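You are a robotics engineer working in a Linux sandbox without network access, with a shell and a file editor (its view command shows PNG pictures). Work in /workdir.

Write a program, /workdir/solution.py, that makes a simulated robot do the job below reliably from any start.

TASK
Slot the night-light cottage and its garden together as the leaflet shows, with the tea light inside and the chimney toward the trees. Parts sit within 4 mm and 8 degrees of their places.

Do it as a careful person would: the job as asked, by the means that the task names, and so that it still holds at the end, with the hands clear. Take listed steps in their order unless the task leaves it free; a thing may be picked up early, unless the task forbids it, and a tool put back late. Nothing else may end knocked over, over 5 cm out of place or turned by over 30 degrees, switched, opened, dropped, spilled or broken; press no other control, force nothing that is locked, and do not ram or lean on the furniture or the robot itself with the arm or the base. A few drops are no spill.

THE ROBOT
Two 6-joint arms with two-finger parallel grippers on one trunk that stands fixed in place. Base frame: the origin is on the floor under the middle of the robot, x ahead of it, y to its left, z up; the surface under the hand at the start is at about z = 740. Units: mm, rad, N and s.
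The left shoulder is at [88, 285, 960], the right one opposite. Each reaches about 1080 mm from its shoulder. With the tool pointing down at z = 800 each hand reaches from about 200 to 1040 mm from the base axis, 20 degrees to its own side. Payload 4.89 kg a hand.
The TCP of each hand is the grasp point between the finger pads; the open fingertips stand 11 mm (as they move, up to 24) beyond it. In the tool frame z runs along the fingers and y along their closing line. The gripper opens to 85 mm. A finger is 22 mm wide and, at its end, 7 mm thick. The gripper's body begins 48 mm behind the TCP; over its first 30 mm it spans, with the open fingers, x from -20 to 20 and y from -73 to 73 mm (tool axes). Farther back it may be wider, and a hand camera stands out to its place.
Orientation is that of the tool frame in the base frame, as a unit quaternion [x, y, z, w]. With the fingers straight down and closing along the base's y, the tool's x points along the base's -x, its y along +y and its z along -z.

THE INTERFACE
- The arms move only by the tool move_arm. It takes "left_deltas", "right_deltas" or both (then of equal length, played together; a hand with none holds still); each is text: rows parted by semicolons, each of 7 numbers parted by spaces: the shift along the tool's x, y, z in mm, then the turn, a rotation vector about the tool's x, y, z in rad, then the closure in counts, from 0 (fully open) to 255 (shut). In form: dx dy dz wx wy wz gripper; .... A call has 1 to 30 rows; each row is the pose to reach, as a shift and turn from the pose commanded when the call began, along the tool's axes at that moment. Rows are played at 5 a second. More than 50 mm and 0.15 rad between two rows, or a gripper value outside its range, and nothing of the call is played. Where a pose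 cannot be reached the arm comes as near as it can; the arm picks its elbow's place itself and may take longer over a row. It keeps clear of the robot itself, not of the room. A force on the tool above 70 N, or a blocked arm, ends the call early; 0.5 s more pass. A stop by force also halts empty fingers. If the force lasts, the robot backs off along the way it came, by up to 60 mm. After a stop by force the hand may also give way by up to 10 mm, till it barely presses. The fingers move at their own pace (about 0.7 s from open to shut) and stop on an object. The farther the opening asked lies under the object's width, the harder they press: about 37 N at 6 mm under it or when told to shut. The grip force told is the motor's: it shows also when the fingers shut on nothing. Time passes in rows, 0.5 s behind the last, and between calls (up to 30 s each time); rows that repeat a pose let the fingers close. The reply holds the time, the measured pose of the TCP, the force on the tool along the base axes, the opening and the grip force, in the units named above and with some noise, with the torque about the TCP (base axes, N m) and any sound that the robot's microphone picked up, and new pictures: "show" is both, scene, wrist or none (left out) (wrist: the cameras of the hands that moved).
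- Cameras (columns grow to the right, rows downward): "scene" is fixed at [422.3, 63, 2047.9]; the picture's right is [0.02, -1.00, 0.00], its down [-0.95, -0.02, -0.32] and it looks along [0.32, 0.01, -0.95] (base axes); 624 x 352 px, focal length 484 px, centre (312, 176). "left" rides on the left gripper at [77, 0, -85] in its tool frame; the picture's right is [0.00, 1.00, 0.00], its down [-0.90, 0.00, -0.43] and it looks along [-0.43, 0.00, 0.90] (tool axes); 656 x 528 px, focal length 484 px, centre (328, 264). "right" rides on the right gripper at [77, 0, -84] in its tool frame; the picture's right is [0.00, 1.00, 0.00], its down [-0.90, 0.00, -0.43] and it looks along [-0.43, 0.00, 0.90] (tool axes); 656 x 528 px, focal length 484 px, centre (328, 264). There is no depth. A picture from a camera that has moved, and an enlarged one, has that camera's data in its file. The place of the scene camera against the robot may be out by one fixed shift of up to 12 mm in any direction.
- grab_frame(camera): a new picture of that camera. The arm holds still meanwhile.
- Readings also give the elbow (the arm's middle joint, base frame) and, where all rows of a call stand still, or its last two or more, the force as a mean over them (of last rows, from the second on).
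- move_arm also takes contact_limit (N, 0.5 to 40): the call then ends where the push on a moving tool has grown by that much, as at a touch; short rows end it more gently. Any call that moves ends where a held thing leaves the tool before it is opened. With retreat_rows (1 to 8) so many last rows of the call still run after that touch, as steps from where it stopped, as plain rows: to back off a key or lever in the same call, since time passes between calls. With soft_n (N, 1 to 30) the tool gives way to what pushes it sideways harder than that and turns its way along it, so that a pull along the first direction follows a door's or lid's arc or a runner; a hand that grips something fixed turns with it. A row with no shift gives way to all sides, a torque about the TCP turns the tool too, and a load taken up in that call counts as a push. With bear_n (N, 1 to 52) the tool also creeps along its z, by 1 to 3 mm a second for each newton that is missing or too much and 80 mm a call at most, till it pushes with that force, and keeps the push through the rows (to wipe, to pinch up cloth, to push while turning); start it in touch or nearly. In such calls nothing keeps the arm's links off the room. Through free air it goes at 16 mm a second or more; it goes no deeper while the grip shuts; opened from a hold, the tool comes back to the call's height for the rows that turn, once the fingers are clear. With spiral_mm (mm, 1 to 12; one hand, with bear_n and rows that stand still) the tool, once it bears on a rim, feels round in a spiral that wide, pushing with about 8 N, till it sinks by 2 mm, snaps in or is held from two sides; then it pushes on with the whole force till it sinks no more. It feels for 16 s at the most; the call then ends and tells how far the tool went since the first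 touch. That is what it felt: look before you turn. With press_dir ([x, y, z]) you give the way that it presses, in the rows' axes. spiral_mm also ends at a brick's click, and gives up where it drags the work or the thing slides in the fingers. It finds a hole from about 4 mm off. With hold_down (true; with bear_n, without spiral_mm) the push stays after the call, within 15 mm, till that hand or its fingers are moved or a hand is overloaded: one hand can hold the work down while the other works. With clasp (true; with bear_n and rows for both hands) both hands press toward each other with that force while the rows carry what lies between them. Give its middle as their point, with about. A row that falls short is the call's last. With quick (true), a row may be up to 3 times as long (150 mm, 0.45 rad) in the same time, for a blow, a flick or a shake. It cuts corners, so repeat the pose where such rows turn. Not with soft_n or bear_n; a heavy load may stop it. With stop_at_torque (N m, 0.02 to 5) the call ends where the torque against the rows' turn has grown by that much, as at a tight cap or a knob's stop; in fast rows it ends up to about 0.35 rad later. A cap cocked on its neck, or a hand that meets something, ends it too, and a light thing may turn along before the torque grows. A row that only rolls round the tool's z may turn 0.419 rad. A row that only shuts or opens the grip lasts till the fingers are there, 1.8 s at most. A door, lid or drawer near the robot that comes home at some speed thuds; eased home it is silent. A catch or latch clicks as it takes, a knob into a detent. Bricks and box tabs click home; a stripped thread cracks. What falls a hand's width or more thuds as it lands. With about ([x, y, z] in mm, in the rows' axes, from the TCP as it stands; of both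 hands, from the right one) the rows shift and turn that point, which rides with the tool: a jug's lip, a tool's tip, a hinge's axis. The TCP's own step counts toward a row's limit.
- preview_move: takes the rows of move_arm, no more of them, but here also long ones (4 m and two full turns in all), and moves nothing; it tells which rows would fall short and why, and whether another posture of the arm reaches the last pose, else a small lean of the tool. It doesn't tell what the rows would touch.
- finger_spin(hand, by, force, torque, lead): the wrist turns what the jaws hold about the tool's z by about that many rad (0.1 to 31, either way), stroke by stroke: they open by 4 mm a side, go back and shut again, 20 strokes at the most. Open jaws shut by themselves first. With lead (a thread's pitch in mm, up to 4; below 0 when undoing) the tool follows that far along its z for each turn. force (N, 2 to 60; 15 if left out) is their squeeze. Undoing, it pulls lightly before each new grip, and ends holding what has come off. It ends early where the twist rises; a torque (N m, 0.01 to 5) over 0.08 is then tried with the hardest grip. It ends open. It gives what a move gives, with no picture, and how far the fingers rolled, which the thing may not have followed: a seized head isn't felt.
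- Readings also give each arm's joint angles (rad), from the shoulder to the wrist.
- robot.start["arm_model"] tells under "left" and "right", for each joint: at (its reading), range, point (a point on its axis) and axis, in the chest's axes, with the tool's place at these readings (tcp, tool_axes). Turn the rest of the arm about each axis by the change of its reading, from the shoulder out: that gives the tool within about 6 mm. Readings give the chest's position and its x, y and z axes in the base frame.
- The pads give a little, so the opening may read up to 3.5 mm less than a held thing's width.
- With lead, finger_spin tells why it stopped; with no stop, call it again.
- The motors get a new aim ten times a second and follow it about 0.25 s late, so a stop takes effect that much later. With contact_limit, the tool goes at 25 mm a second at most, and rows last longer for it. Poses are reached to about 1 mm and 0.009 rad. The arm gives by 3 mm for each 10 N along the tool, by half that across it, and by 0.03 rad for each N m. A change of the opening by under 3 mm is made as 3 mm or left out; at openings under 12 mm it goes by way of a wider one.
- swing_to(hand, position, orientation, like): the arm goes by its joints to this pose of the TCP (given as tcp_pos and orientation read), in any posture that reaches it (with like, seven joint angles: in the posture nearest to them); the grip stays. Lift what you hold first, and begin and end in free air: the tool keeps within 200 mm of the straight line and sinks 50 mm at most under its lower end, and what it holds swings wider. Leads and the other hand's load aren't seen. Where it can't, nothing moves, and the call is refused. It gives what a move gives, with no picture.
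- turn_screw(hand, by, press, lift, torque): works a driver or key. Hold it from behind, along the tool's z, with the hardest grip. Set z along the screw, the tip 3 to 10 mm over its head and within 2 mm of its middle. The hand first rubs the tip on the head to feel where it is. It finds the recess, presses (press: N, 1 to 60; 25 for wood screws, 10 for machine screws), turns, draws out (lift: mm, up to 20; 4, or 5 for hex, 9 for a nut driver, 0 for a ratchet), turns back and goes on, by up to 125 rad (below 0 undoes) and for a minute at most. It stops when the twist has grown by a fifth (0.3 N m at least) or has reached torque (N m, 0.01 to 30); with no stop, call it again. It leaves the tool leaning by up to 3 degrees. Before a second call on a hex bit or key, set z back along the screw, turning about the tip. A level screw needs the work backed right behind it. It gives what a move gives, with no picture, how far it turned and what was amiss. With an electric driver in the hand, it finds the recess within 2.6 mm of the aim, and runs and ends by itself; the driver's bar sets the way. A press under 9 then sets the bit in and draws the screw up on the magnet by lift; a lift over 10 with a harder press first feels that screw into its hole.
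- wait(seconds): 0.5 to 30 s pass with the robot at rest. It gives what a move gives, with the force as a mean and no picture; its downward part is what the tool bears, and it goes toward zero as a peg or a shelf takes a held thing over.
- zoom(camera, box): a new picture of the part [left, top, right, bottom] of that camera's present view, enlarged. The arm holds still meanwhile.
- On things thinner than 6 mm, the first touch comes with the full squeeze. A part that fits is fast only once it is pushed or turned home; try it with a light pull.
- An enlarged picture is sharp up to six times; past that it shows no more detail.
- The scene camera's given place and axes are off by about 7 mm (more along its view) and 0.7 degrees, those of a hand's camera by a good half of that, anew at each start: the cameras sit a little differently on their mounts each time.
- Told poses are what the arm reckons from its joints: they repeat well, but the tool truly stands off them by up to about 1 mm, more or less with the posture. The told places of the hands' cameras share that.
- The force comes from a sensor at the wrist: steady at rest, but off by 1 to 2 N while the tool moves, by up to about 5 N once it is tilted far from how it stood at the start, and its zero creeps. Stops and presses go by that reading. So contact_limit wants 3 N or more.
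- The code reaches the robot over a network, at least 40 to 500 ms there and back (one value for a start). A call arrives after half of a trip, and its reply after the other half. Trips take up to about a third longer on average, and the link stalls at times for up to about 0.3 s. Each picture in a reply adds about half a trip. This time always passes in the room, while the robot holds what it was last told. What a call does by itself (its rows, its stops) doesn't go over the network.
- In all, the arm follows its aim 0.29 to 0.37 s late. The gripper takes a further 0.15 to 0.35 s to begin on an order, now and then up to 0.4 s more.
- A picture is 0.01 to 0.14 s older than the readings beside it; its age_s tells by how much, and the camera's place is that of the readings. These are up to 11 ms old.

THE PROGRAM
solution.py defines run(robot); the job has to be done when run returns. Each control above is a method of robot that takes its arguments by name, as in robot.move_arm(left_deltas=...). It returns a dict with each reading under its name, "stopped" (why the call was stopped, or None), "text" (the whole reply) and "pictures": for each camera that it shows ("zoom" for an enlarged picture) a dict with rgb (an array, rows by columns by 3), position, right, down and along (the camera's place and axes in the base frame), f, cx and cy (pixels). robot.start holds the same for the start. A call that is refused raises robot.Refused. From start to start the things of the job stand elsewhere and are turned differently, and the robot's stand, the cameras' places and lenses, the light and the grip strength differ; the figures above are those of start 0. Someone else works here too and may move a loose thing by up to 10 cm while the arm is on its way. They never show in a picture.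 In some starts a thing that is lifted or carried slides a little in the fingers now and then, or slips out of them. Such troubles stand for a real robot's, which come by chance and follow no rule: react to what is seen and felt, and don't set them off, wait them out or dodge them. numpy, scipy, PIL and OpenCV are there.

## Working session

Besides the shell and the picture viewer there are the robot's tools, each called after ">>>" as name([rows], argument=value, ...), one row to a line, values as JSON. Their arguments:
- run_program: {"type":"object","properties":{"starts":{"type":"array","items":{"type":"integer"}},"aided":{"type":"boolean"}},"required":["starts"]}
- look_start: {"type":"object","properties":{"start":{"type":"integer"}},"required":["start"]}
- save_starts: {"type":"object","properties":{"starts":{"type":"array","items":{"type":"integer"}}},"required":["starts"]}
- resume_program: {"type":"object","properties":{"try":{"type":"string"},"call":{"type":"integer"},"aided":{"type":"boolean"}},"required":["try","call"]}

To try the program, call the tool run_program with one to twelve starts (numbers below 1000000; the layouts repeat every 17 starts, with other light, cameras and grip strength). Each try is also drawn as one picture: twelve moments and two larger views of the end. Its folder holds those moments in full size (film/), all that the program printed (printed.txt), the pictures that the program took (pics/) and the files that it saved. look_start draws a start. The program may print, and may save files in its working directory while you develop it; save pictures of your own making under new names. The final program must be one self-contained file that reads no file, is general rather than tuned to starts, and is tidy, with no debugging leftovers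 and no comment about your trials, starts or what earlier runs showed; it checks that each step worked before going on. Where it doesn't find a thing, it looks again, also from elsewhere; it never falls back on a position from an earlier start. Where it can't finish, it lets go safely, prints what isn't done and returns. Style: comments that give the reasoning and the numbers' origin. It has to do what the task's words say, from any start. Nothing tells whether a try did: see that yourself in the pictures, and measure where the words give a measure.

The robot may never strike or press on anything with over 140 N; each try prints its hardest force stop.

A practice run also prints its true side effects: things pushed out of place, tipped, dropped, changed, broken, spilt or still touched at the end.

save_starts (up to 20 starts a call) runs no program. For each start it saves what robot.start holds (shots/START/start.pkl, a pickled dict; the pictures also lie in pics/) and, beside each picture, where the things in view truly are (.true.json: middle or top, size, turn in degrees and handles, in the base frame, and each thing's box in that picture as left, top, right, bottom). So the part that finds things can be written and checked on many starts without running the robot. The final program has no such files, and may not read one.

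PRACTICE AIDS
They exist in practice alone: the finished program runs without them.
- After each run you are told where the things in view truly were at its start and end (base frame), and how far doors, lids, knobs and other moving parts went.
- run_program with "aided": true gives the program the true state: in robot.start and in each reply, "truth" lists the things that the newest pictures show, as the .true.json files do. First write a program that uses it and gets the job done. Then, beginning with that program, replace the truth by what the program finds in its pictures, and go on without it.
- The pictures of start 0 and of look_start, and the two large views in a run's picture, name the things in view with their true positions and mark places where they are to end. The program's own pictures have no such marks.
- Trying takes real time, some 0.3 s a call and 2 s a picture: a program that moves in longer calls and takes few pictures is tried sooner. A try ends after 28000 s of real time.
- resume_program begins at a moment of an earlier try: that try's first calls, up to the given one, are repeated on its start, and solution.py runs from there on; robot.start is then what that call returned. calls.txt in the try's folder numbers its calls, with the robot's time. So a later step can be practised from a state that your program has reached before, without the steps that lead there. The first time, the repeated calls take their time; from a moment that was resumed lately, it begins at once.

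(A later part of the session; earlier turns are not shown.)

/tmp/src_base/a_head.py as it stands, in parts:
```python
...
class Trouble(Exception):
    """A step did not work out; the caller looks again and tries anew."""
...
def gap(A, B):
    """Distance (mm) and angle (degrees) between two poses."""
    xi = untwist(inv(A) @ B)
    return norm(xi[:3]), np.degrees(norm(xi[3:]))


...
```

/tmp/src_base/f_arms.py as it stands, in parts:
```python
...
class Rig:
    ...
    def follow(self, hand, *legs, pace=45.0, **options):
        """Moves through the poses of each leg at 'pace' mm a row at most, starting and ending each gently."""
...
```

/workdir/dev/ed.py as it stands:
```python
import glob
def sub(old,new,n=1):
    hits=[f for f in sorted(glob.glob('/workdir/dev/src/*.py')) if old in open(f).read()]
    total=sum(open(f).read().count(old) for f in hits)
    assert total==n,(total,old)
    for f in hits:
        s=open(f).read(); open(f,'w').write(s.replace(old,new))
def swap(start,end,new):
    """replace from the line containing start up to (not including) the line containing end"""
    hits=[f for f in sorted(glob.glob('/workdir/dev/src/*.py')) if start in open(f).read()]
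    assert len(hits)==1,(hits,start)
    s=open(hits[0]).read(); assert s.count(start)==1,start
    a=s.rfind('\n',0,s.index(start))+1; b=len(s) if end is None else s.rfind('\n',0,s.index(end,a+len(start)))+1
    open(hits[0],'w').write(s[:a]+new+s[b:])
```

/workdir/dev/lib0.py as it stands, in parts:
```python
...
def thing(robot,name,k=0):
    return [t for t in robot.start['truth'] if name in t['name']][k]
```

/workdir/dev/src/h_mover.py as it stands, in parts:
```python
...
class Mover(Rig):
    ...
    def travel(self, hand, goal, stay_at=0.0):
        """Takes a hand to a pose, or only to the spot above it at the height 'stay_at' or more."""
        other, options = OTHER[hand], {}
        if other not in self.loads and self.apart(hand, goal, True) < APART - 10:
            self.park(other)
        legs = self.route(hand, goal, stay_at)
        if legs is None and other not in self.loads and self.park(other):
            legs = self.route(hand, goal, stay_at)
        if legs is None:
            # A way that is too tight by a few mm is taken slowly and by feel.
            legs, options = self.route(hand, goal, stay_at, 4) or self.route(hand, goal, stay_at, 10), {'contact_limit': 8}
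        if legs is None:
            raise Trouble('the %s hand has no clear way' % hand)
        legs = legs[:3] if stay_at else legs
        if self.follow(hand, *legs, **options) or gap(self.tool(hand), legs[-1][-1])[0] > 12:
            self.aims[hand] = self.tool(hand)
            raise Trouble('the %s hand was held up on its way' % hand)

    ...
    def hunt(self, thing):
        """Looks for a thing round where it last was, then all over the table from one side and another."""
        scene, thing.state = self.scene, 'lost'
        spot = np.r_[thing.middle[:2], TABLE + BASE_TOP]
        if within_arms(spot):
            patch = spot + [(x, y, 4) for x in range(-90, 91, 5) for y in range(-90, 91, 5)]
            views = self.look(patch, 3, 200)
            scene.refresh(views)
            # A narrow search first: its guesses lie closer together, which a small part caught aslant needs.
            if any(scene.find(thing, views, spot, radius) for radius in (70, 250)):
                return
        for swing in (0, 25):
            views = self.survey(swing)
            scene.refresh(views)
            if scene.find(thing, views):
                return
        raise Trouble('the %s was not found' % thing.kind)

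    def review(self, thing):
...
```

```bash
cd /workdir && sed -n '/    def sweep/,/^class /p' dev/src/f_arms.py | head -34; sed -n '/    def play/,$p' dev/src/f_arms.py | head -90; sed -n '/def doorstep/,/def route/p' dev/src/h_mover.py
```

```text
    def sweep(self, A, B, level):
        """The poses on the way from A to B: up to a height, across, and down."""
        a, b, rolls = A[:3, 3], B[:3, 3], (self.roll(A), self.roll(B))

        def stage(share, z):
            p, along = np.r_[(a + (b - a) * share)[:2], z], unit(A[:3, 2] * (1 - share) + B[:3, 2] * share)
            for _ in range(40):          # where the arm would fall short, the tool leans outward
                if self.stretch(p, along) > 0:
                    break
                along = unit(along + 0.015 * unit(p - self.shoulder))
            return self.rolled(p, along, rolls[0] * (1 - share) + rolls[1] * share)
        steps = int(max(norm((b - a)[:2]) / 20, abs(rolls[1] - rolls[0]) / 6, angle(A[:3, 2], B[:3, 2]) / 4)) + 2
        up, down = [np.linspace(end, level, int(abs(level - end) / 15) + 2) for end in (a[2], b[2])]
        return ([stage(0, z) for z in up[1:]], [stage(share, level) for share in np.linspace(0, 1, steps)[1:]],
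                [stage(1, z) for z in down[-2:0:-1]] + [B])


class Room:
    def play(self, hand, poses, **options):
        """Plays poses as rows; returns why the robot stopped early, or None."""
        for first in range(0, len(poses), 30):
            part = poses[first:first + 30]
            rows = [' '.join('%.4f' % v for v in untwist(inv(self.aims[hand]) @ T)) + ' %d' % self.counts[hand] for T in part]
            self.now = self.robot.move_arm(**{hand + '_deltas': ';'.join(rows)}, **options)
            self.aims[hand] = self.tool(hand) if self.now['stopped'] or 'bear_n' in options else part[-1]
            if self.now['stopped']:
                return self.now['stopped']
        return None

    def follow(self, hand, *legs, pace=45.0, **options):
        """Moves through the poses of each leg at 'pace' mm a row at most, starting and ending each gently."""
        rows = [self.aims[hand]]
        for leg in legs:
            poses, done = [rows[-1]] + list(leg), 0.0
            # A turn counts as 5.7 mm a degree, which keeps the fastest row under the limit of 0.15 rad.
            marks = np.cumsum([0] + [max(mm, 5.7 * degrees, 1e-6) for mm, degrees in map(gap, poses, poses[1:])])
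            while done < marks[-1] - 0.01:
                done = min(done + min(pace, 8 + done, 6 + (marks[-1] - done) / 2), marks[-1])
                k = min(np.searchsorted(marks, done), len(marks) - 1)
                rows.append(between(poses[k - 1], poses[k], (done - marks[k - 1]) / (marks[k] - marks[k - 1])))
        stopped = self.play(hand, rows[1:] + rows[-1:], **options)
        # Poses are reached to about 1 mm. More than that in free air is what the arm had given in a press before.
        if gap(self.aims[hand], self.tool(hand))[0] > 2.5 and norm(self.now[hand + '_wrist_force']) < 5:
            self.aims[hand] = self.tool(hand)
        return stopped

    def steer(self, hand, T, **options):
        """A short straight move that also takes up what the tool stands off its aim.

        Only half of that is taken up: the joints move in steps, so part of it is new at every pose.
        """
        self.aims[hand] = between(self.aims[hand], self.tool(hand), 0.5)
        return self.follow(hand, [T], pace=12, **options)

    def open_to(self, hand, opening):
        counts = int(round(np.interp(opening, OPENINGS, COUNTS)))
        if counts != self.counts[hand]:
            self.counts[hand] = counts
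            self.play(hand, [self.aims[hand]] * 4)

    def view(self, hand, around=None, radius=0):
        """A picture from a hand's camera; enlarged to a ball around a point, if one is given."""
        box = None
        if around is not None:
            lens = self.robot.start['pictures'][hand]
            size, p = np.array(lens['rgb'].shape[1::-1]), apply(inv(self.tool(hand) @ CAMERA @ self.fixes[hand]), around)
            half = size / 2 * np.clip(2 * radius * lens['f'] / max(p[2], 50) / size[1], 1 / 5, 1)
            middle = np.clip(p[:2] / max(p[2], 50) * lens['f'] + (lens['cx'], lens['cy']), half, size - half)
            box = [int(v) for v in np.r_[middle - half, middle + half]] if half[0] < 0.4 * size[0] else None
        reply = self.robot.zoom(camera=hand, box=box) if box else self.robot.grab_frame(camera=hand)
        view = View(reply['pictures']['zoom' if box else hand], self.fixes[hand], self.casts[hand], self.slack)
        view.hand, view.tool = hand, pose(self.now[hand + '_tcp_pos'], view.told[:3, :3] @ CAMERA[:3, :3].T)
        view.hands = [Thing('hand', view.tool, gripper_shape(round(self.opening(hand), 1), True)),
                      Thing('hand', self.tool(OTHER[hand]), gripper_shape(round(self.opening(OTHER[hand]), 1), False))]
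        return view


def bearing(azimuth, elevation):
    a, e = np.radians([azimuth, elevation])
    return np.array([np.cos(a) * np.cos(e), np.sin(a) * np.cos(e), np.sin(e)])


def camera_pose(target, distance, azimuth, elevation, twirl=0):
    """The tool pose whose camera sees the target from that direction, 6 degrees off the picture's middle and clear of the fingers."""
    away = bearing(azimuth, elevation)
    return tool_pose(target + distance * away, -away, bearing(azimuth, elevation + 90)) @ turn(Z, twirl) @ turn(X, -6) @ inv(CAMERA)
    def doorstep(self, hand, T, room):
        """T, or a pose back from it along the fingers if the way straight up is roomier from there."""
        enough, best = min(self.clearance(hand, T, room), 6) - 0.5, (-np.inf, T)
        for back in (0, 20, 40):
            step = T @ shift(z=-back)
            way = [between(T, step, share) for share in (0.25, 0.5, 0.75, 1)] + [moved(step, up * Z) for up in range(6, 130, 6)]
            best = max(best, (min(self.clearance(hand, stage, room) for stage in way), step), key=lambda entry: entry[0])
            if best[0] > enough:
                break
        return best[1]

    def route(self, hand, goal, lowest=0.0, leeway=0.0):
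```

```bash
cd /workdir/dev && tail -1 ../runs/024_start142/log.txt; sed -n '/^class Mover/,/def play/p' src/h_mover.py; python3 - <<'EOF'
from ed import *
sub("""        if self.follow(hand, *legs, **options) or gap(""","""        # A load goes at 75 mm a second, so that if it falls it stays near, and doesn't tumble on over the table's edge.
        if self.follow(hand, *legs, pace=15 if hand in self.loads else 45, **options) or gap(""")
sub("""        scene, thing.state = self.scene, 'lost'
        spot = np.r_""","""        scene, thing.state = self.scene, 'lost'
        if self.misses[thing] == 8:
            raise Trouble('the search for the %s has been given up' % thing.kind)
        spot = np.r_""")
sub("""        raise Trouble('the %s was not found' % thing.kind)
""","""        self.misses[thing] += 1
        raise Trouble('the %s was not found' % thing.kind)
""")
EOF
grep -n "self.follow(" src/*.py | grep -v "pace=" | cut -c1-160
```

```text
5245 #2104 END wall 4363 cpu 607
class Mover(Rig):
    """Moves the hands, and what they hold, clear of the scene, and keeps the scene up to date."""

    def __init__(self, robot):
        super().__init__(robot)
        self.scene, self.rng = Scene(), np.random.default_rng(0)
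        self.loads = {}                  # for each hand that holds something: the part and the grip

    def free_hands(self, near):
        return sorted((hand for hand in HANDS if hand not in self.loads), key=lambda hand: norm(near - self.arms[hand].shoulder))

    def holds(self, hand, width):
        """Whether the fingers stand on something that wide; the pads give by up to 3.5 mm."""
        return -4 < self.opening(hand) - width < 3

    def play(self, hand, poses, **options):
src/h_mover.py:119:        return bool(legs) and not self.follow(hand, *legs)
```

```bash
cd /workdir/dev && python3 - <<'EOF'
from ed import *
sub("""        self.loads = {}                  # for each hand that holds something: the part and the grip
""","""        self.loads = {}                  # for each hand that holds something: the part and the grip
        self.misses = collections.Counter()      # for each thing, the searches for it that were in vain
""")
EOF
sed -n '/def park/,/def aim/p' src/h_mover.py | head -14; grep -n "self.park(" src/*.py | cut -c1-140; cd ..; dev/build.sh dev/x_log.py
```

```text
    def park(self, hand):
        """Takes a hand out of the way; False if it is there already, or can't go."""
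        rest = self.arms[hand].rest
        legs = gap(self.tool(hand), rest)[0] > 20 and self.route(hand, rest)
        return bool(legs) and not self.follow(hand, *legs)

    def aim(self, hands, target, worth, beside=None):
src/h_mover.py:101:            self.park(other)
src/h_mover.py:103:        if legs is None and other not in self.loads and self.park(other):
src/h_mover.py:135:                    self.park(other)
src/h_mover.py:160:                self.park(OTHER[hand])
src/i_hands.py:50:            self.park(OTHER[hand])
src/i_hands.py:88:        self.park(other)
src/i_hands.py:100:        self.park(hand)
2359 solution.py
```

>>> run_program(starts=[142,159,144,145,146,147,149,150,151,152,153,154])

```text
start 142: the program ran to its end; ended at 1294 s after 518 calls; force stops 0; side effects: none; picture: runs/025_start142/film.png
truly, at the start (base frame, mm): cottage garden base middle [870.0, 7.0, 748.0], turned -81.0 degrees; battery tea light middle [903.0, -38.0, 773.0], turned -172.0 degrees; cottage door wall middle [857.0, 247.0, 778.0], turned -83.0 degrees; cottage window wall middle [897.0, 252.0, 778.0], turned -83.0 degrees; pink cottage gable middle [937.0, 256.0, 786.0], turned -83.0 degrees; pink cottage gable middle [976.0, 261.0, 786.0], turned -83.0 degrees; red cottage roof middle [705.0, 295.0, 771.0], turned 31.0 degrees; grey chimney middle [696.0, -384.0, 750.0], turned -12.0 degrees; green tree stem middle [978.0, -240.0, 781.0], turned -102.0 degrees; green tree crown middle [961.0, -322.0, 789.0], turned -102.0 degrees; teal tree stem middle [921.0, -314.0, 772.0], turned -102.0 degrees; teal tree crown middle [938.0, -232.0, 779.0], turned -102.0 degrees; white picket fence middle [861.0, -212.0, 762.0], turned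 -102.0 degrees; white picket fence middle [842.0, -301.0, 762.0], turned -102.0 degrees; white picket fence middle [891.0, -265.0, 762.0], turned -102.0 degrees; red toadstool middle [739.0, 157.0, 757.0], turned -106.0 degrees
truly, at the end (base frame, mm): cottage garden base middle [813.0, -23.0, 748.0], turned -82.0 degrees; cottage door wall middle [805.0, 21.0, 779.0], turned -81.0 degrees; cottage window wall middle [860.0, 30.0, 779.0], turned -81.0 degrees; pink cottage gable middle [840.0, -18.0, 797.0], turned 9.0 degrees; red cottage roof middle [833.0, 25.0, 831.0], turned -81.0 degrees; grey chimney middle [837.0, -1.0, 861.0], turned -81.0 degrees; green tree stem middle [862.0, -90.0, 782.0], turned -82.0 degrees; green tree crown middle [862.0, -90.0, 801.0], turned -171.0 degrees; teal tree stem middle [805.0, -101.0, 773.0], turned -82.0 degrees; teal tree crown middle [805.0, -101.0, 791.0], turned -171.0 degrees; white picket fence middle [750.0, -28.0, 763.0], turned -82.0 degrees; white picket fence middle [738.0, 53.0, 763.0], turned -81.0 degrees; white picket fence middle [761.0, -107.0, 763.0], turned -82.0 degrees; red toadstool middle [783.0, -53.0, 762.0], turned -48.0 degrees; red toadstool middle [763.0, 73.0, 762.0], turned 89.0 degrees; small parts block middle [698.0, -251.0, 747.0], turned -80.0 degrees
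Done: all parts were seen in their places.

start 159: the program ran to its end; ended at 1237 s after 521 calls; force stops 0; side effects: none; picture: runs/025_start159/film.png
truly, at the start (base frame, mm): cottage garden base middle [870.0, 7.0, 748.0], turned -81.0 degrees; battery tea light middle [903.0, -38.0, 773.0], turned -172.0 degrees; cottage door wall middle [857.0, 247.0, 778.0], turned -83.0 degrees; cottage window wall middle [897.0, 252.0, 778.0], turned -83.0 degrees; pink cottage gable middle [937.0, 256.0, 786.0], turned -83.0 degrees; pink cottage gable middle [976.0, 261.0, 786.0], turned -83.0 degrees; red cottage roof middle [705.0, 295.0, 771.0], turned 31.0 degrees; grey chimney middle [696.0, -384.0, 750.0], turned -12.0 degrees; green tree stem middle [978.0, -240.0, 781.0], turned -102.0 degrees; green tree crown middle [961.0, -322.0, 789.0], turned -102.0 degrees; teal tree stem middle [921.0, -314.0, 772.0], turned -102.0 degrees; teal tree crown middle [938.0, -232.0, 779.0], turned -102.0 degrees; white picket fence middle [861.0, -212.0, 762.0], turned -102.0 degrees; white picket fence middle [842.0, -301.0, 762.0], turned -102.0 degrees; white picket fence middle [891.0, -265.0, 762.0], turned -102.0 degrees; red toadstool middle [739.0, 157.0, 757.0], turned -106.0 degrees
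truly, at the end (base frame, mm): cottage garden base middle [814.0, -24.0, 748.0], turned -80.0 degrees; cottage door wall middle [804.0, 19.0, 779.0], turned -80.0 degrees; cottage window wall middle [859.0, 30.0, 779.0], turned -80.0 degrees; pink cottage gable middle [839.0, -18.0, 797.0], turned 11.0 degrees; red cottage roof middle [832.0, 24.0, 831.0], turned -80.0 degrees; grey chimney middle [836.0, -1.0, 861.0], turned -79.0 degrees; green tree stem middle [864.0, -90.0, 782.0], turned -80.0 degrees; green tree crown middle [864.0, -91.0, 801.0], turned -170.0 degrees; teal tree stem middle [808.0, -103.0, 773.0], turned -80.0 degrees; teal tree crown middle [808.0, -103.0, 791.0], turned -170.0 degrees; white picket fence middle [750.0, -31.0, 763.0], turned -80.0 degrees; white picket fence middle [735.0, 49.0, 763.0], turned -80.0 degrees; white picket fence middle [764.0, -111.0, 763.0], turned -79.0 degrees; red toadstool middle [785.0, -56.0, 762.0], turned -45.0 degrees; red toadstool middle [760.0, 70.0, 762.0], turned 98.0 degrees; small parts block middle [698.0, -251.0, 747.0], turned -80.0 degrees
Done: all parts were seen in their places.

start 144: the program ran to its end; ended at 1457 s after 593 calls; force stops 0; side effects: none; picture: runs/025_start144/film.png
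truly, at the start (base frame, mm): cottage garden base middle [749.0, -11.0, 748.0], turned -11.0 degrees; battery tea light middle [622.0, 79.0, 764.0], turned -17.0 degrees; cottage door wall middle [841.0, 202.0, 778.0], turned -77.0 degrees; cottage window wall middle [880.0, 211.0, 778.0], turned -77.0 degrees; pink cottage gable middle [919.0, 220.0, 786.0], turned -77.0 degrees; pink cottage gable middle [958.0, 229.0, 786.0], turned -77.0 degrees; red cottage roof middle [711.0, 253.0, 771.0], turned 101.0 degrees; grey chimney middle [904.0, -57.0, 762.0], turned -177.0 degrees; green tree stem middle [984.0, -184.0, 781.0], turned -95.0 degrees; green tree crown middle [977.0, -268.0, 789.0], turned -95.0 degrees; teal tree stem middle [937.0, -264.0, 772.0], turned -95.0 degrees; teal tree crown middle [944.0, -181.0, 779.0], turned -95.0 degrees; white picket fence middle [865.0, -171.0, 762.0], turned -95.0 degrees; white picket fence middle [857.0, -260.0, 762.0], turned -95.0 degrees; white picket fence middle [901.0, -219.0, 762.0], turned -95.0 degrees; red toadstool middle [647.0, -300.0, 757.0], turned 0.0 degrees
truly, at the end (base frame, mm): cottage garden base middle [750.0, -9.0, 748.0], turned -12.0 degrees; cottage door wall middle [706.0, -2.0, 779.0], turned -12.0 degrees; cottage window wall middle [718.0, 53.0, 779.0], turned -12.0 degrees; pink cottage gable middle [669.0, 34.0, 797.0], turned -102.0 degrees; pink cottage gable middle [755.0, 17.0, 797.0], turned -102.0 degrees; red cottage roof middle [712.0, 25.0, 831.0], turned -12.0 degrees; grey chimney middle [738.0, 20.0, 861.0], turned 168.0 degrees; green tree stem middle [830.0, 13.0, 782.0], turned 168.0 degrees; green tree crown middle [830.0, 13.0, 801.0], turned -102.0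 degrees; teal tree stem middle [821.0, -44.0, 773.0], turned 168.0 degrees; teal tree crown middle [821.0, -44.0, 791.0], turned -102.0 degrees; white picket fence middle [733.0, -71.0, 763.0], turned 169.0 degrees; white picket fence middle [654.0, -55.0, 763.0], turned -11.0 degrees; white picket fence middle [812.0, -88.0, 763.0], turned 168.0 degrees; red toadstool middle [643.0, -24.0, 762.0], turned 71.0 degrees; red toadstool middle [769.0, -48.0, 762.0], turned -75.0 degrees
toadstool 1: the toadstool slipped out of the fingers
fence 1: the fence slipped out of the fingers
fence 1: the fence slipped out of the fingers
fence 1: the right hand was held up on its way
Done: all parts were seen in their places.

start 145: the program ran to its end; ended at 1520 s after 568 calls; force stops 0; side effects: none; picture: runs/025_start145/film.png
truly, at the start (base frame, mm): cottage garden base middle [867.0, 18.0, 748.0], turned -105.0 degrees; battery tea light middle [696.0, -64.0, 757.0], turned -87.0 degrees; cottage door wall middle [868.0, 260.0, 778.0], turned -79.0 degrees; cottage window wall middle [908.0, 268.0, 778.0], turned -79.0 degrees; pink cottage gable middle [947.0, 276.0, 786.0], turned -79.0 degrees; pink cottage gable middle [986.0, 284.0, 786.0], turned -79.0 degrees; red cottage roof middle [738.0, 316.0, 771.0], turned 119.0 degrees; grey chimney middle [970.0, -368.0, 762.0], turned 74.0 degrees; green tree stem middle [954.0, -198.0, 781.0], turned -84.0 degrees; green tree crown middle [963.0, -282.0, 789.0], turned -84.0 degrees; teal tree stem middle [924.0, -286.0, 772.0], turned -84.0 degrees; teal tree crown middle [915.0, -203.0, 779.0], turned -84.0 degrees; white picket fence middle [835.0, -208.0, 762.0], turned -84.0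 degrees; white picket fence middle [844.0, -298.0, 762.0], turned -84.0 degrees; white picket fence middle [879.0, -249.0, 762.0], turned -84.0 degrees; red toadstool middle [753.0, -403.0, 757.0], turned 94.0 degrees
truly, at the end (base frame, mm): cottage garden base middle [797.0, -2.0, 748.0], turned -97.0 degrees; cottage door wall middle [800.0, 42.0, 779.0], turned -97.0 degrees; cottage window wall middle [856.0, 36.0, 779.0], turned -97.0 degrees; pink cottage gable middle [833.0, 83.0, 797.0], turned -7.0 degrees; pink cottage gable middle [822.0, -5.0, 797.0], turned -7.0 degrees; red cottage roof middle [828.0, 40.0, 831.0], turned -97.0 degrees; grey chimney middle [824.0, 14.0, 861.0], turned 83.0 degrees; green tree stem middle [825.0, -80.0, 782.0], turned -97.0 degrees; green tree crown middle [825.0, -81.0, 801.0], turned -7.0 degrees; teal tree stem middle [768.0, -75.0, 773.0], turned 84.0 degrees; teal tree crown middle [767.0, -75.0, 791.0], turned -6.0 degrees; white picket fence middle [744.0, 91.0, 763.0], turned 83.0 degrees; white picket fence middle [733.0, 10.0, 763.0], turned 83.0 degrees; white picket fence middle [724.0, -70.0, 763.0], turned 83.0 degrees; red toadstool middle [760.0, -24.0, 762.0], turned 135.0 degrees; red toadstool middle [774.0, 103.0, 762.0], turned 19.0 degrees
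outer gable: the gable slipped out of the fingers
Done: all parts were seen in their places.

start 146: the program ran to its end; ended at 1742 s after 622 calls; force stops 0; side effects: none; picture: runs/025_start146/film.png
truly, at the start (base frame, mm): cottage garden base middle [765.0, -100.0, 748.0], turned 168.0 degrees; battery tea light middle [663.0, -16.0, 773.0], turned -161.0 degrees; cottage door wall middle [856.0, 148.0, 778.0], turned -89.0 degrees; cottage window wall middle [896.0, 149.0, 778.0], turned -89.0 degrees; pink cottage gable middle [936.0, 150.0, 786.0], turned -89.0 degrees; pink cottage gable middle [976.0, 151.0, 786.0], turned -89.0 degrees; red cottage roof middle [731.0, 264.0, 771.0], turned -170.0 degrees; grey chimney middle [899.0, -170.0, 750.0], turned -138.0 degrees; green tree stem middle [954.0, -268.0, 781.0], turned -87.0 degrees; green tree crown middle [959.0, -352.0, 789.0], turned -87.0 degrees; teal tree stem middle [919.0, -354.0, 772.0], turned -87.0 degrees; teal tree crown middle [914.0, -270.0, 779.0], turned -87.0 degrees; white picket fence middle [834.0, -271.0, 762.0], turned -87.0 degrees; white picket fence middle [839.0, -361.0, 762.0], turned -87.0 degrees; white picket fence middle [877.0, -314.0, 762.0], turned -87.0 degrees; red toadstool middle [1049.0, -347.0, 757.0], turned -20.0 degrees
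truly, at the end (base frame, mm): cottage garden base middle [766.0, -101.0, 748.0], turned 167.0 degrees; battery tea light middle [804.0, -136.0, 768.0], turned -173.0 degrees; cottage door wall middle [810.0, -109.0, 779.0], turned -13.0 degrees; cottage window wall middle [797.0, -163.0, 779.0], turned -13.0 degrees; pink cottage gable middle [847.0, -146.0, 797.0], turned -104.0 degrees; pink cottage gable middle [761.0, -126.0, 797.0], turned -103.0 degrees; red cottage roof middle [804.0, -136.0, 831.0], turned 167.0 degrees; grey chimney middle [779.0, -130.0, 861.0], turned -13.0 degrees; green tree stem middle [685.0, -120.0, 782.0], turned 167.0 degrees; green tree crown middle [686.0, -120.0, 801.0], turned 77.0 degrees; teal tree stem middle [697.0, -64.0, 773.0], turned -13.0 degrees; teal tree crown middle [697.0, -64.0, 791.0], turned 77.0 degrees; white picket fence middle [864.0, -58.0, 763.0], turned -13.0 degrees; white picket fence middle [784.0, -39.0, 763.0], turned -13.0 degrees; white picket fence middle [706.0, -21.0, 763.0], turned -14.0 degrees; red toadstool middle [748.0, -61.0, 762.0], turned -138.0 degrees
roof: the roof slipped out of the fingers
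green stem: the green stem slipped out of the fingers
Done: all parts were seen in their places.

start 147: the program ran to its end; ended at 1473 s after 566 calls; force stops 0; side effects: none; picture: runs/025_start147/film.png
truly, at the start (base frame, mm): cottage garden base middle [822.0, 9.0, 748.0], turned 46.0 degrees; battery tea light middle [712.0, -2.0, 773.0], turned 82.0 degrees; cottage door wall middle [823.0, 293.0, 778.0], turned -102.0 degrees; cottage window wall middle [863.0, 285.0, 778.0], turned -102.0 degrees; pink cottage gable middle [902.0, 277.0, 786.0], turned -102.0 degrees; pink cottage gable middle [941.0, 269.0, 786.0], turned -102.0 degrees; red cottage roof middle [696.0, 267.0, 771.0], turned 166.0 degrees; grey chimney middle [857.0, -128.0, 762.0], turned 8.0 degrees; green tree stem middle [982.0, -228.0, 781.0], turned -96.0 degrees; green tree crown middle [974.0, -312.0, 789.0], turned -96.0 degrees; teal tree stem middle [934.0, -308.0, 772.0], turned -96.0 degrees; teal tree crown middle [942.0, -224.0, 779.0], turned -96.0 degrees; white picket fence middle [863.0, -213.0, 762.0], turned -96.0 degrees; white picket fence middle [854.0, -303.0, 762.0], turned -96.0 degrees; white picket fence middle [898.0, -262.0, 762.0], turned -96.0 degrees; red toadstool middle [751.0, -415.0, 757.0], turned 119.0 degrees
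truly, at the end (base frame, mm): cottage garden base middle [791.0, 10.0, 748.0], turned 46.0 degrees; cottage door wall middle [762.0, -24.0, 779.0], turned -134.0 degrees; cottage window wall middle [722.0, 15.0, 779.0], turned -134.0 degrees; pink cottage gable middle [712.0, -36.0, 797.0], turned 136.0 degrees; pink cottage gable middle [773.0, 27.0, 797.0], turned 136.0 degrees; red cottage roof middle [742.0, -5.0, 831.0], turned 46.0 degrees; grey chimney middle [760.0, 13.0, 861.0], turned 46.0 degrees; green tree stem middle [815.0, 89.0, 782.0], turned -134.0 degrees; green tree crown middle [815.0, 89.0, 801.0], turned 136.0 degrees; teal tree stem middle [859.0, 50.0, 773.0], turned 46.0 degrees; teal tree crown middle [859.0, 50.0, 791.0], turned 136.0 degrees; white picket fence middle [835.0, -37.0, 763.0], turned -134.0 degrees; white picket fence middle [778.0, -96.0, 763.0], turned -134.0 degrees; white picket fence middle [890.0, 20.0, 763.0], turned -134.0 degrees; red toadstool middle [747.0, -89.0, 762.0], turned 73.0 degrees; red toadstool middle [834.0, 4.0, 762.0], turned -7.0 degrees
door wall: the door wall slipped out of the fingers
teal stem: the teal stem slipped out of the fingers
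Done: all parts were seen in their places.

start 149: the program ran to its end; ended at 1234 s after 509 calls; force stops 0; side effects: none; picture: runs/025_start149/film.png
truly, at the start (base frame, mm): cottage garden base middle [760.0, 78.0, 748.0], turned -82.0 degrees; battery tea light middle [792.0, -105.0, 772.0], turned -51.0 degrees; cottage door wall middle [862.0, 330.0, 778.0], turned -104.0 degrees; cottage window wall middle [901.0, 321.0, 778.0], turned -104.0 degrees; pink cottage gable middle [940.0, 311.0, 786.0], turned -104.0 degrees; pink cottage gable middle [979.0, 301.0, 786.0], turned -104.0 degrees; red cottage roof middle [725.0, 321.0, 771.0], turned 5.0 degrees; grey chimney middle [816.0, -292.0, 762.0], turned 61.0 degrees; green tree stem middle [943.0, -141.0, 781.0], turned -88.0 degrees; green tree crown middle [946.0, -225.0, 789.0], turned -88.0 degrees; teal tree stem middle [906.0, -226.0, 772.0], turned -88.0 degrees; teal tree crown middle [903.0, -142.0, 779.0], turned -88.0 degrees; white picket fence middle [823.0, -141.0, 762.0], turned -88.0 degrees; white picket fence middle [826.0, -231.0, 762.0], turned -88.0 degrees; white picket fence middle [865.0, -185.0, 762.0], turned -88.0 degrees; red toadstool middle [931.0, -16.0, 757.0], turned -77.0 degrees
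truly, at the end (base frame, mm): cottage garden base middle [760.0, 78.0, 748.0], turned -82.0 degrees; cottage door wall middle [752.0, 122.0, 779.0], turned 99.0 degrees; cottage window wall middle [807.0, 131.0, 779.0], turned 99.0 degrees; pink cottage gable middle [773.0, 170.0, 797.0], turned -171.0 degrees; pink cottage gable middle [786.0, 83.0, 797.0], turned -171.0 degrees; red cottage roof middle [780.0, 127.0, 831.0], turned -81.0 degrees; grey chimney middle [784.0, 101.0, 861.0], turned 99.0 degrees; green tree stem middle [808.0, 11.0, 782.0], turned -82.0 degrees; green tree crown middle [808.0, 11.0, 801.0], turned -171.0 degrees; teal tree stem middle [752.0, 0.0, 773.0], turned -81.0 degrees; teal tree crown middle [752.0, 0.0, 791.0], turned -172.0 degrees; white picket fence middle [684.0, 154.0, 763.0], turned -82.0 degrees; white picket fence middle [696.0, 73.0, 763.0], turned -81.0 degrees; white picket fence middle [708.0, -6.0, 763.0], turned -81.0 degrees; red toadstool middle [731.0, 48.0, 762.0], turned -92.0 degrees; red toadstool middle [710.0, 174.0, 762.0], turned 75.0 degrees
Done: all parts were seen in their places.

start 150: the program ran to its end; ended at 1480 s after 564 calls; force stops 0; side effects: none; picture: runs/025_start150/film.png
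truly, at the start (base frame, mm): cottage garden base middle [842.0, 24.0, 748.0], turned -101.0 degrees; battery tea light middle [888.0, 66.0, 773.0], turned -52.0 degrees; cottage door wall middle [839.0, 251.0, 778.0], turned -87.0 degrees; cottage window wall middle [879.0, 253.0, 778.0], turned -87.0 degrees; pink cottage gable middle [919.0, 255.0, 786.0], turned -87.0 degrees; pink cottage gable middle [959.0, 257.0, 786.0], turned -87.0 degrees; red cottage roof middle [703.0, 335.0, 771.0], turned 57.0 degrees; grey chimney middle [983.0, -89.0, 762.0], turned -5.0 degrees; green tree stem middle [948.0, -209.0, 781.0], turned -76.0 degrees; green tree crown middle [969.0, -291.0, 789.0], turned -76.0 degrees; teal tree stem middle [930.0, -300.0, 772.0], turned -76.0 degrees; teal tree crown middle [909.0, -219.0, 779.0], turned -76.0 degrees; white picket fence middle [831.0, -236.0, 762.0], turned -76.0 degrees; white picket fence middle [853.0, -323.0, 762.0], turned -76.0 degrees; white picket fence middle [881.0, -269.0, 762.0], turned -76.0 degrees; red toadstool middle [706.0, 5.0, 757.0], turned 49.0 degrees
truly, at the end (base frame, mm): cottage garden base middle [812.0, 5.0, 748.0], turned -95.0 degrees; cottage door wall middle [814.0, 51.0, 779.0], turned -95.0 degrees; cottage window wall middle [869.0, 46.0, 779.0], turned -95.0 degrees; pink cottage gable middle [845.0, 92.0, 797.0], turned -5.0 degrees; pink cottage gable middle [837.0, 5.0, 797.0], turned -5.0 degrees; red cottage roof middle [841.0, 48.0, 831.0], turned -95.0 degrees; grey chimney middle [839.0, 22.0, 861.0], turned 85.0 degrees; green tree stem middle [843.0, -72.0, 782.0], turned 85.0 degrees; green tree crown middle [843.0, -72.0, 801.0], turned -5.0 degrees; teal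 tree stem middle [785.0, -69.0, 773.0], turned 85.0 degrees; teal tree crown middle [785.0, -69.0, 791.0], turned -5.0 degrees; white picket fence middle [756.0, 96.0, 763.0], turned 84.0 degrees; white picket fence middle [748.0, 15.0, 763.0], turned 85.0 degrees; white picket fence middle [741.0, -64.0, 763.0], turned 85.0 degrees; red toadstool middle [776.0, -17.0, 762.0], turned 58.0 degrees; red toadstool middle [785.0, 110.0, 762.0], turned 26.0 degrees
tea light: it can not be fitted in as it is held
tea light: the tea light is no longer where it was
Done: all parts were seen in their places.

start 151: the program ran to its end; ended at 1318 s after 523 calls; force stops 0; side effects: none; picture: runs/025_start151/film.png
truly, at the start (base frame, mm): cottage garden base middle [878.0, 9.0, 748.0], turned 78.0 degrees; battery tea light middle [670.0, -188.0, 763.0], turned 15.0 degrees; cottage door wall middle [825.0, 264.0, 778.0], turned -72.0 degrees; cottage window wall middle [863.0, 276.0, 778.0], turned -72.0 degrees; pink cottage gable middle [901.0, 288.0, 786.0], turned -72.0 degrees; pink cottage gable middle [939.0, 300.0, 786.0], turned -72.0 degrees; red cottage roof middle [691.0, 173.0, 771.0], turned -97.0 degrees; grey chimney middle [663.0, 29.0, 762.0], turned -175.0 degrees; green tree stem middle [954.0, -189.0, 781.0], turned -92.0 degrees; green tree crown middle [951.0, -273.0, 789.0], turned -92.0 degrees; teal tree stem middle [911.0, -271.0, 772.0], turned -92.0 degrees; teal tree crown middle [914.0, -188.0, 779.0], turned -92.0 degrees; white picket fence middle [834.0, -182.0, 762.0], turned -92.0 degrees; white picket fence middle [831.0, -272.0, 762.0], turned -92.0 degrees; white picket fence middle [872.0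, -228.0, 762.0], turned -92.0 degrees; red toadstool middle [702.0, 25.0, 757.0], turned 176.0 degrees
truly, at the end (base frame, mm): cottage garden base middle [812.0, 6.0, 748.0], turned 83.0 degrees; cottage door wall middle [808.0, -39.0, 779.0], turned -98.0 degrees; cottage window wall middle [753.0, -31.0, 779.0], turned -98.0 degrees; pink cottage gable middle [774.0, -79.0, 797.0], turned -8.0 degrees; pink cottage gable middle [786.0, 8.0, 797.0], turned -8.0 degrees; red cottage roof middle [780.0, -36.0, 831.0], turned 82.0 degrees; grey chimney middle [784.0, -10.0, 861.0], turned 83.0 degrees; green tree stem middle [783.0, 84.0, 782.0], turned -97.0 degrees; green tree crown middle [783.0, 84.0, 801.0], turned 173.0 degrees; teal tree stem middle [842.0, 79.0, 773.0], turned -97.0 degrees; teal tree crown middle [842.0, 79.0, 791.0], turned 173.0 degrees; white picket fence middle [875.0, -6.0, 763.0], turned -97.0 degrees; white picket fence middle [864.0, -88.0, 763.0], turned -97.0 degrees; white picket fence middle [885.0, 73.0, 763.0], turned -97.0 degrees; red toadstool middle [849.0, 27.0, 762.0], turned 61.0 degrees; red toadstool middle [834.0, -100.0, 762.0], turned 147.0 degrees
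roof: the roof is no longer where it was
Done: all parts were seen in their places.

start 152: the program ran to its end; ended at 1475 s after 580 calls; force stops 0; side effects: none; picture: runs/025_start152/film.png
truly, at the start (base frame, mm): cottage garden base middle [821.0, -13.0, 748.0], turned 19.0 degrees; battery tea light middle [921.0, 56.0, 773.0], turned 41.0 degrees; cottage door wall middle [829.0, 227.0, 778.0], turned -82.0 degrees; cottage window wall middle [869.0, 232.0, 778.0], turned -82.0 degrees; pink cottage gable middle [909.0, 237.0, 786.0], turned -82.0 degrees; pink cottage gable middle [948.0, 243.0, 786.0], turned -82.0 degrees; red cottage roof middle [702.0, 243.0, 771.0], turned 67.0 degrees; grey chimney middle [983.0, -403.0, 762.0], turned 23.0 degrees; green tree stem middle [972.0, -247.0, 781.0], turned -90.0 degrees; green tree crown middle [972.0, -331.0, 789.0], turned -90.0 degrees; teal tree stem middle [932.0, -331.0, 772.0], turned -90.0 degrees; teal tree crown middle [932.0, -247.0, 779.0], turned -90.0 degrees; white picket fence middle [852.0, -244.0, 762.0], turned -90.0 degrees; white picket fence middle [852.0, -334.0, 762.0], turned -90.0 degrees; white picket fence middle [892.0, -289.0, 762.0], turned -90.0 degrees; red toadstool middle [648.0, -103.0, 757.0], turned -85.0 degrees
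truly, at the end (base frame, mm): cottage garden base middle [781.0, -43.0, 748.0], turned 18.0 degrees; cottage door wall middle [739.0, -59.0, 779.0], turned 18.0 degrees; cottage window wall middle [722.0, -6.0, 779.0], turned 18.0 degrees; pink cottage gable middle [689.0, -46.0, 797.0], turned -72.0 degrees; pink cottage gable middle [772.0, -18.0, 797.0], turned -72.0 degrees; red cottage roof middle [730.0, -32.0, 831.0], turned 18.0 degrees; grey chimney middle [755.0, -24.0, 861.0], turned -161.0 degrees; green tree stem middle [840.0, 16.0, 782.0], turned -162.0 degrees; green tree crown middle [840.0, 16.0, 801.0], turned 108.0 degrees; teal tree stem middle [859.0, -39.0, 773.0], turned -162.0 degrees; teal tree crown middle [859.0, -39.0, 791.0], turned 109.0 degrees; white picket fence middle [719.0, -131.0, 763.0], turned -162.0 degrees; white picket fence middle [797.0, -105.0, 763.0], turned 18.0 degrees; white picket fence middle [873.0, -81.0, 763.0], turned 19.0 degrees; red toadstool middle [816.0, -67.0, 762.0], turned 49.0 degrees; red toadstool middle [695.0, -109.0, 762.0], turned 41.0 degrees
chimney: the chimney slipped out of the fingers
Done: all parts were seen in their places.

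start 153: the program ran to its end; ended at 1302 s after 534 calls; force stops 0; side effects: none; picture: runs/025_start153/film.png
truly, at the start (base frame, mm): cottage garden base middle [836.0, 76.0, 748.0], turned -83.0 degrees; battery tea light middle [821.0, 83.0, 773.0], turned 87.0 degrees; cottage door wall middle [832.0, 329.0, 778.0], turned -103.0 degrees; cottage window wall middle [872.0, 320.0, 778.0], turned -103.0 degrees; pink cottage gable middle [911.0, 311.0, 786.0], turned -103.0 degrees; pink cottage gable middle [950.0, 303.0, 786.0], turned -103.0 degrees; red cottage roof middle [716.0, 389.0, 771.0], turned 94.0 degrees; grey chimney middle [989.0, -160.0, 762.0], turned 20.0 degrees; green tree stem middle [935.0, -153.0, 781.0], turned -89.0 degrees; green tree crown middle [937.0, -237.0, 789.0], turned -89.0 degrees; teal tree stem middle [897.0, -238.0, 772.0], turned -89.0 degrees; teal tree crown middle [895.0, -154.0, 779.0], turned -89.0 degrees; white picket fence middle [815.0, -153.0, 762.0], turned -89.0 degrees; white picket fence middle [817.0, -243.0, 762.0], turned -89.0 degrees; white picket fence middle [856.0, -197.0, 762.0], turned -89.0 degrees; red toadstool middle [745.0, -86.0, 757.0], turned -124.0 degrees
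truly, at the end (base frame, mm): cottage garden base middle [761.0, 68.0, 748.0], turned -82.0 degrees; cottage door wall middle [752.0, 112.0, 779.0], turned 98.0 degrees; cottage window wall middle [807.0, 120.0, 779.0], turned 98.0 degrees; pink cottage gable middle [773.0, 160.0, 797.0], turned -172.0 degrees; pink cottage gable middle [786.0, 73.0, 797.0], turned -172.0 degrees; red cottage roof middle [779.0, 116.0, 831.0], turned -82.0 degrees; grey chimney middle [783.0, 90.0, 861.0], turned 98.0 degrees; green tree stem middle [809.0, 0.0, 782.0], turned -82.0 degrees; green tree crown middle [809.0, 1.0, 801.0], turned -172.0 degrees; teal tree stem middle [752.0, -10.0, 773.0], turned -82.0 degrees; teal tree crown middle [752.0, -10.0, 791.0], turned -172.0 degrees; white picket fence middle [685.0, 143.0, 763.0], turned -82.0 degrees; white picket fence middle [697.0, 63.0, 763.0], turned -82.0 degrees; white picket fence middle [708.0, -17.0, 763.0], turned -82.0 degrees; red toadstool middle [731.0, 37.0, 762.0], turned -69.0 degrees; red toadstool middle [710.0, 163.0, 762.0], turned 114.0 degrees
Done: all parts were seen in their places.

start 154: the program ran to its end; ended at 1378 s after 547 calls; force stops 0; side effects: none; picture: runs/025_start154/film.png
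truly, at the start (base frame, mm): cottage garden base middle [820.0, 68.0, 748.0], turned 141.0 degrees; battery tea light middle [817.0, -313.0, 757.0], turned 160.0 degrees; cottage door wall middle [865.0, 318.0, 778.0], turned -97.0 degrees; cottage window wall middle [904.0, 314.0, 778.0], turned -97.0 degrees; pink cottage gable middle [944.0, 309.0, 786.0], turned -97.0 degrees; pink cottage gable middle [984.0, 304.0, 786.0], turned -97.0 degrees; red cottage roof middle [713.0, 334.0, 771.0], turned -128.0 degrees; grey chimney middle [625.0, 28.0, 762.0], turned -130.0 degrees; green tree stem middle [971.0, -129.0, 781.0], turned -90.0 degrees; green tree crown middle [971.0, -213.0, 789.0], turned -90.0 degrees; teal tree stem middle [931.0, -213.0, 772.0], turned -90.0 degrees; teal tree crown middle [931.0, -129.0, 779.0], turned -90.0 degrees; white picket fence middle [851.0, -126.0, 762.0], turned -90.0 degrees; white picket fence middle [851.0, -216.0, 762.0], turned -90.0 degrees; white picket fence middle [891.0, -171.0, 762.0], turned -90.0 degrees; red toadstool middle [761.0, -330.0, 757.0], turned 84.0 degrees
truly, at the end (base frame, mm): cottage garden base middle [761.0, 68.0, 748.0], turned 144.0 degrees; cottage door wall middle [799.0, 43.0, 779.0], turned 144.0 degrees; cottage window wall middle [766.0, -2.0, 779.0], turned 144.0 degrees; pink cottage gable middle [818.0, -5.0, 797.0], turned -126.0 degrees; pink cottage gable middle [747.0, 46.0, 797.0], turned -126.0 degrees; red cottage roof middle [782.0, 21.0, 831.0], turned 144.0 degrees; grey chimney middle [761.0, 36.0, 861.0], turned 144.0 degrees; green tree stem middle [679.0, 81.0, 782.0], turned 144.0 degrees; green tree crown middle [680.0, 81.0, 801.0], turned -127.0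 degrees; teal tree stem middle [711.0, 129.0, 773.0], turned 144.0 degrees; teal tree crown middle [711.0, 129.0, 791.0], turned -125.0 degrees; white picket fence middle [868.0, 69.0, 763.0], turned -36.0 degrees; white picket fence middle [802.0, 117.0, 763.0], turned 143.0 degrees; white picket fence middle [737.0, 165.0, 763.0], turned 144.0 degrees; red toadstool middle [760.0, 111.0, 762.0], turned 9.0 degrees; red toadstool middle [865.0, 37.0, 762.0], turned 140.0 degrees
teal stem: the teal stem slipped out of the fingers
Done: all parts were seen in their places.
```

```bash
cd /workdir && ls runs | tail -15 && grep -n "held up\|STOP" runs/025_start144/log.txt runs/025_start144/printed.txt 2>/dev/null | head; cat dev/build.sh; wc -l dev/src/*.py solution.py
```

```text
024_start142
024_start143
024_start148
025_start142
025_start144
025_start145
025_start146
025_start147
025_start149
025_start150
025_start151
025_start152
025_start153
025_start154
025_start159
runs/025_start144/log.txt:129:1153 #470   STOP right stopped in row 1 (right hand): the held thing left the tool; the commanded pose is now the measured one
runs/025_start144/log.txt:130:1153 #470 TROUBLE in travel the right hand was held up on its way 0.91/204 | stopped in row 1 (right hand): the held thing left the tool; the commanded pose is now the measured one [85.2, 0.0]
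runs/025_start144/printed.txt:4:fence 1: the right hand was held up on its way
#!/bin/bash
# build.sh [extra files...] : joins dev/src into solution.py
cd /workdir; cat dev/src/*.py "$@" > solution.py; python3 -m py_compile solution.py && wc -l solution.py
    89 dev/src/a_head.py
   364 dev/src/b_shapes.py
   269 dev/src/c_vision.py
   135 dev/src/d_search.py
   161 dev/src/e_scene.py
   213 dev/src/f_arms.py
   219 dev/src/g_grips.py
   277 dev/src/h_mover.py
   250 dev/src/i_hands.py
   286 dev/src/j_job.py
  2359 solution.py
  4622 total
```

```bash
cd /workdir && dev/build.sh && cp solution.py dev/solution_final_a.py && md5sum solution.py && grep -n "open(\|pickle\|truth\|np.load\|imwrite\|\.save(\|import " solution.py; echo ---; grep -n -i "start [0-9]\|trial\|earlier run\|debug\|TODO\|XXX\|practice" solution.py; echo ---; grep -n "print(" solution.py; python3 -m pyflakes solution.py 2>&1 | head; sed -n 1,89p solution.py
```

```text
2263 solution.py
2288da4572a56a472626f0480c5a455d  solution.py
7:import collections
8:import contextlib
9:import functools
10:import itertools
11:import math
13:import cv2
14:import numpy as np
15:from numpy.linalg import inv, norm
16:from scipy.spatial import ConvexHull, cKDTree
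17:from scipy.spatial.transform import Rotation
---
---
1667:        print('The wall was not found, so the arms keep close in.')
2210:                print('%s: %s' % (place.name, trouble))
2221:                print('%s: it no longer sits in its place' % place.name)
2257:        print('Stopped: %s' % trouble)
2263:    print('Not done: ' + ', '.join(undone) if undone else 'Done: all parts were seen in their places.')
python3.13: No module named pyflakes
"""Slots the night-light cottage and its garden together, in the order of the leaflet.

The kit is known by its shapes. Every thing is found by fitting its shape to the hand cameras'
pictures, and is looked at again before it is gripped, while it is held and after it is let go.
Lengths are in mm; a pose is a 4 x 4 matrix in the robot's base frame.
"""
import collections
import contextlib
import functools
import itertools
import math

import cv2
import numpy as np
from numpy.linalg import inv, norm
from scipy.spatial import ConvexHull, cKDTree
from scipy.spatial.transform import Rotation

X, Y, Z = np.eye(3)
HANDS = ('left', 'right')
OTHER = {'left': 'right', 'right': 'left'}
TABLE = 740.0                            # the height of the table's top, from the robot's description


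class Trouble(Exception):
    """A step did not work out; the caller looks again and tries anew."""


# ---------------------------------------------------------------- poses

def pose(p=(0, 0, 0), R=None):
    T = np.eye(4)
    T[:3, 3] = p
    if R is not None:
        T[:3, :3] = R
    return T


def shift(x=0.0, y=0.0, z=0.0):
    return pose((x, y, z))


def turn(axis, degrees):
    return pose(R=cv2.Rodrigues(np.radians(degrees) * np.asarray(axis, float))[0])


def twist(xi):
    """The pose of a shift xi[:3] and a rotation vector xi[3:]."""
    return pose(xi[:3], cv2.Rodrigues(np.array(xi[3:], float))[0])


def untwist(T):
    return np.r_[T[:3, 3], Rotation.from_matrix(T[:3, :3]).as_rotvec()]


def apply(T, points):
    return np.asarray(points, float) @ T[:3, :3].T + T[:3, 3]


def moved(T, by):
    """T shifted along the base axes."""
    return pose(T[:3, 3] + by, T[:3, :3])


def unit(v):
    v = np.asarray(v, float)
    return v / np.maximum(norm(v, axis=-1, keepdims=True), 1e-9)


def angle(a, b):
    return np.degrees(np.arccos(np.clip(unit(a) @ unit(b), -1, 1)))


def gap(A, B):
    """Distance (mm) and angle (degrees) between two poses."""
    xi = untwist(inv(A) @ B)
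    return norm(xi[:3]), np.degrees(norm(xi[3:]))


def tool_pose(p, along, closing):
    """The tool at p, its fingers pointing 'along' and closing as nearly as can be along 'closing'."""
    z = unit(along)
    x = unit(np.cross(closing, z))
    return pose(p, np.c_[x, np.cross(z, x), z])


def between(A, B, share):
    """The pose part of the way from A to B: a straight shift and an even turn."""
    return A @ twist(untwist(inv(A) @ B) * share)
```

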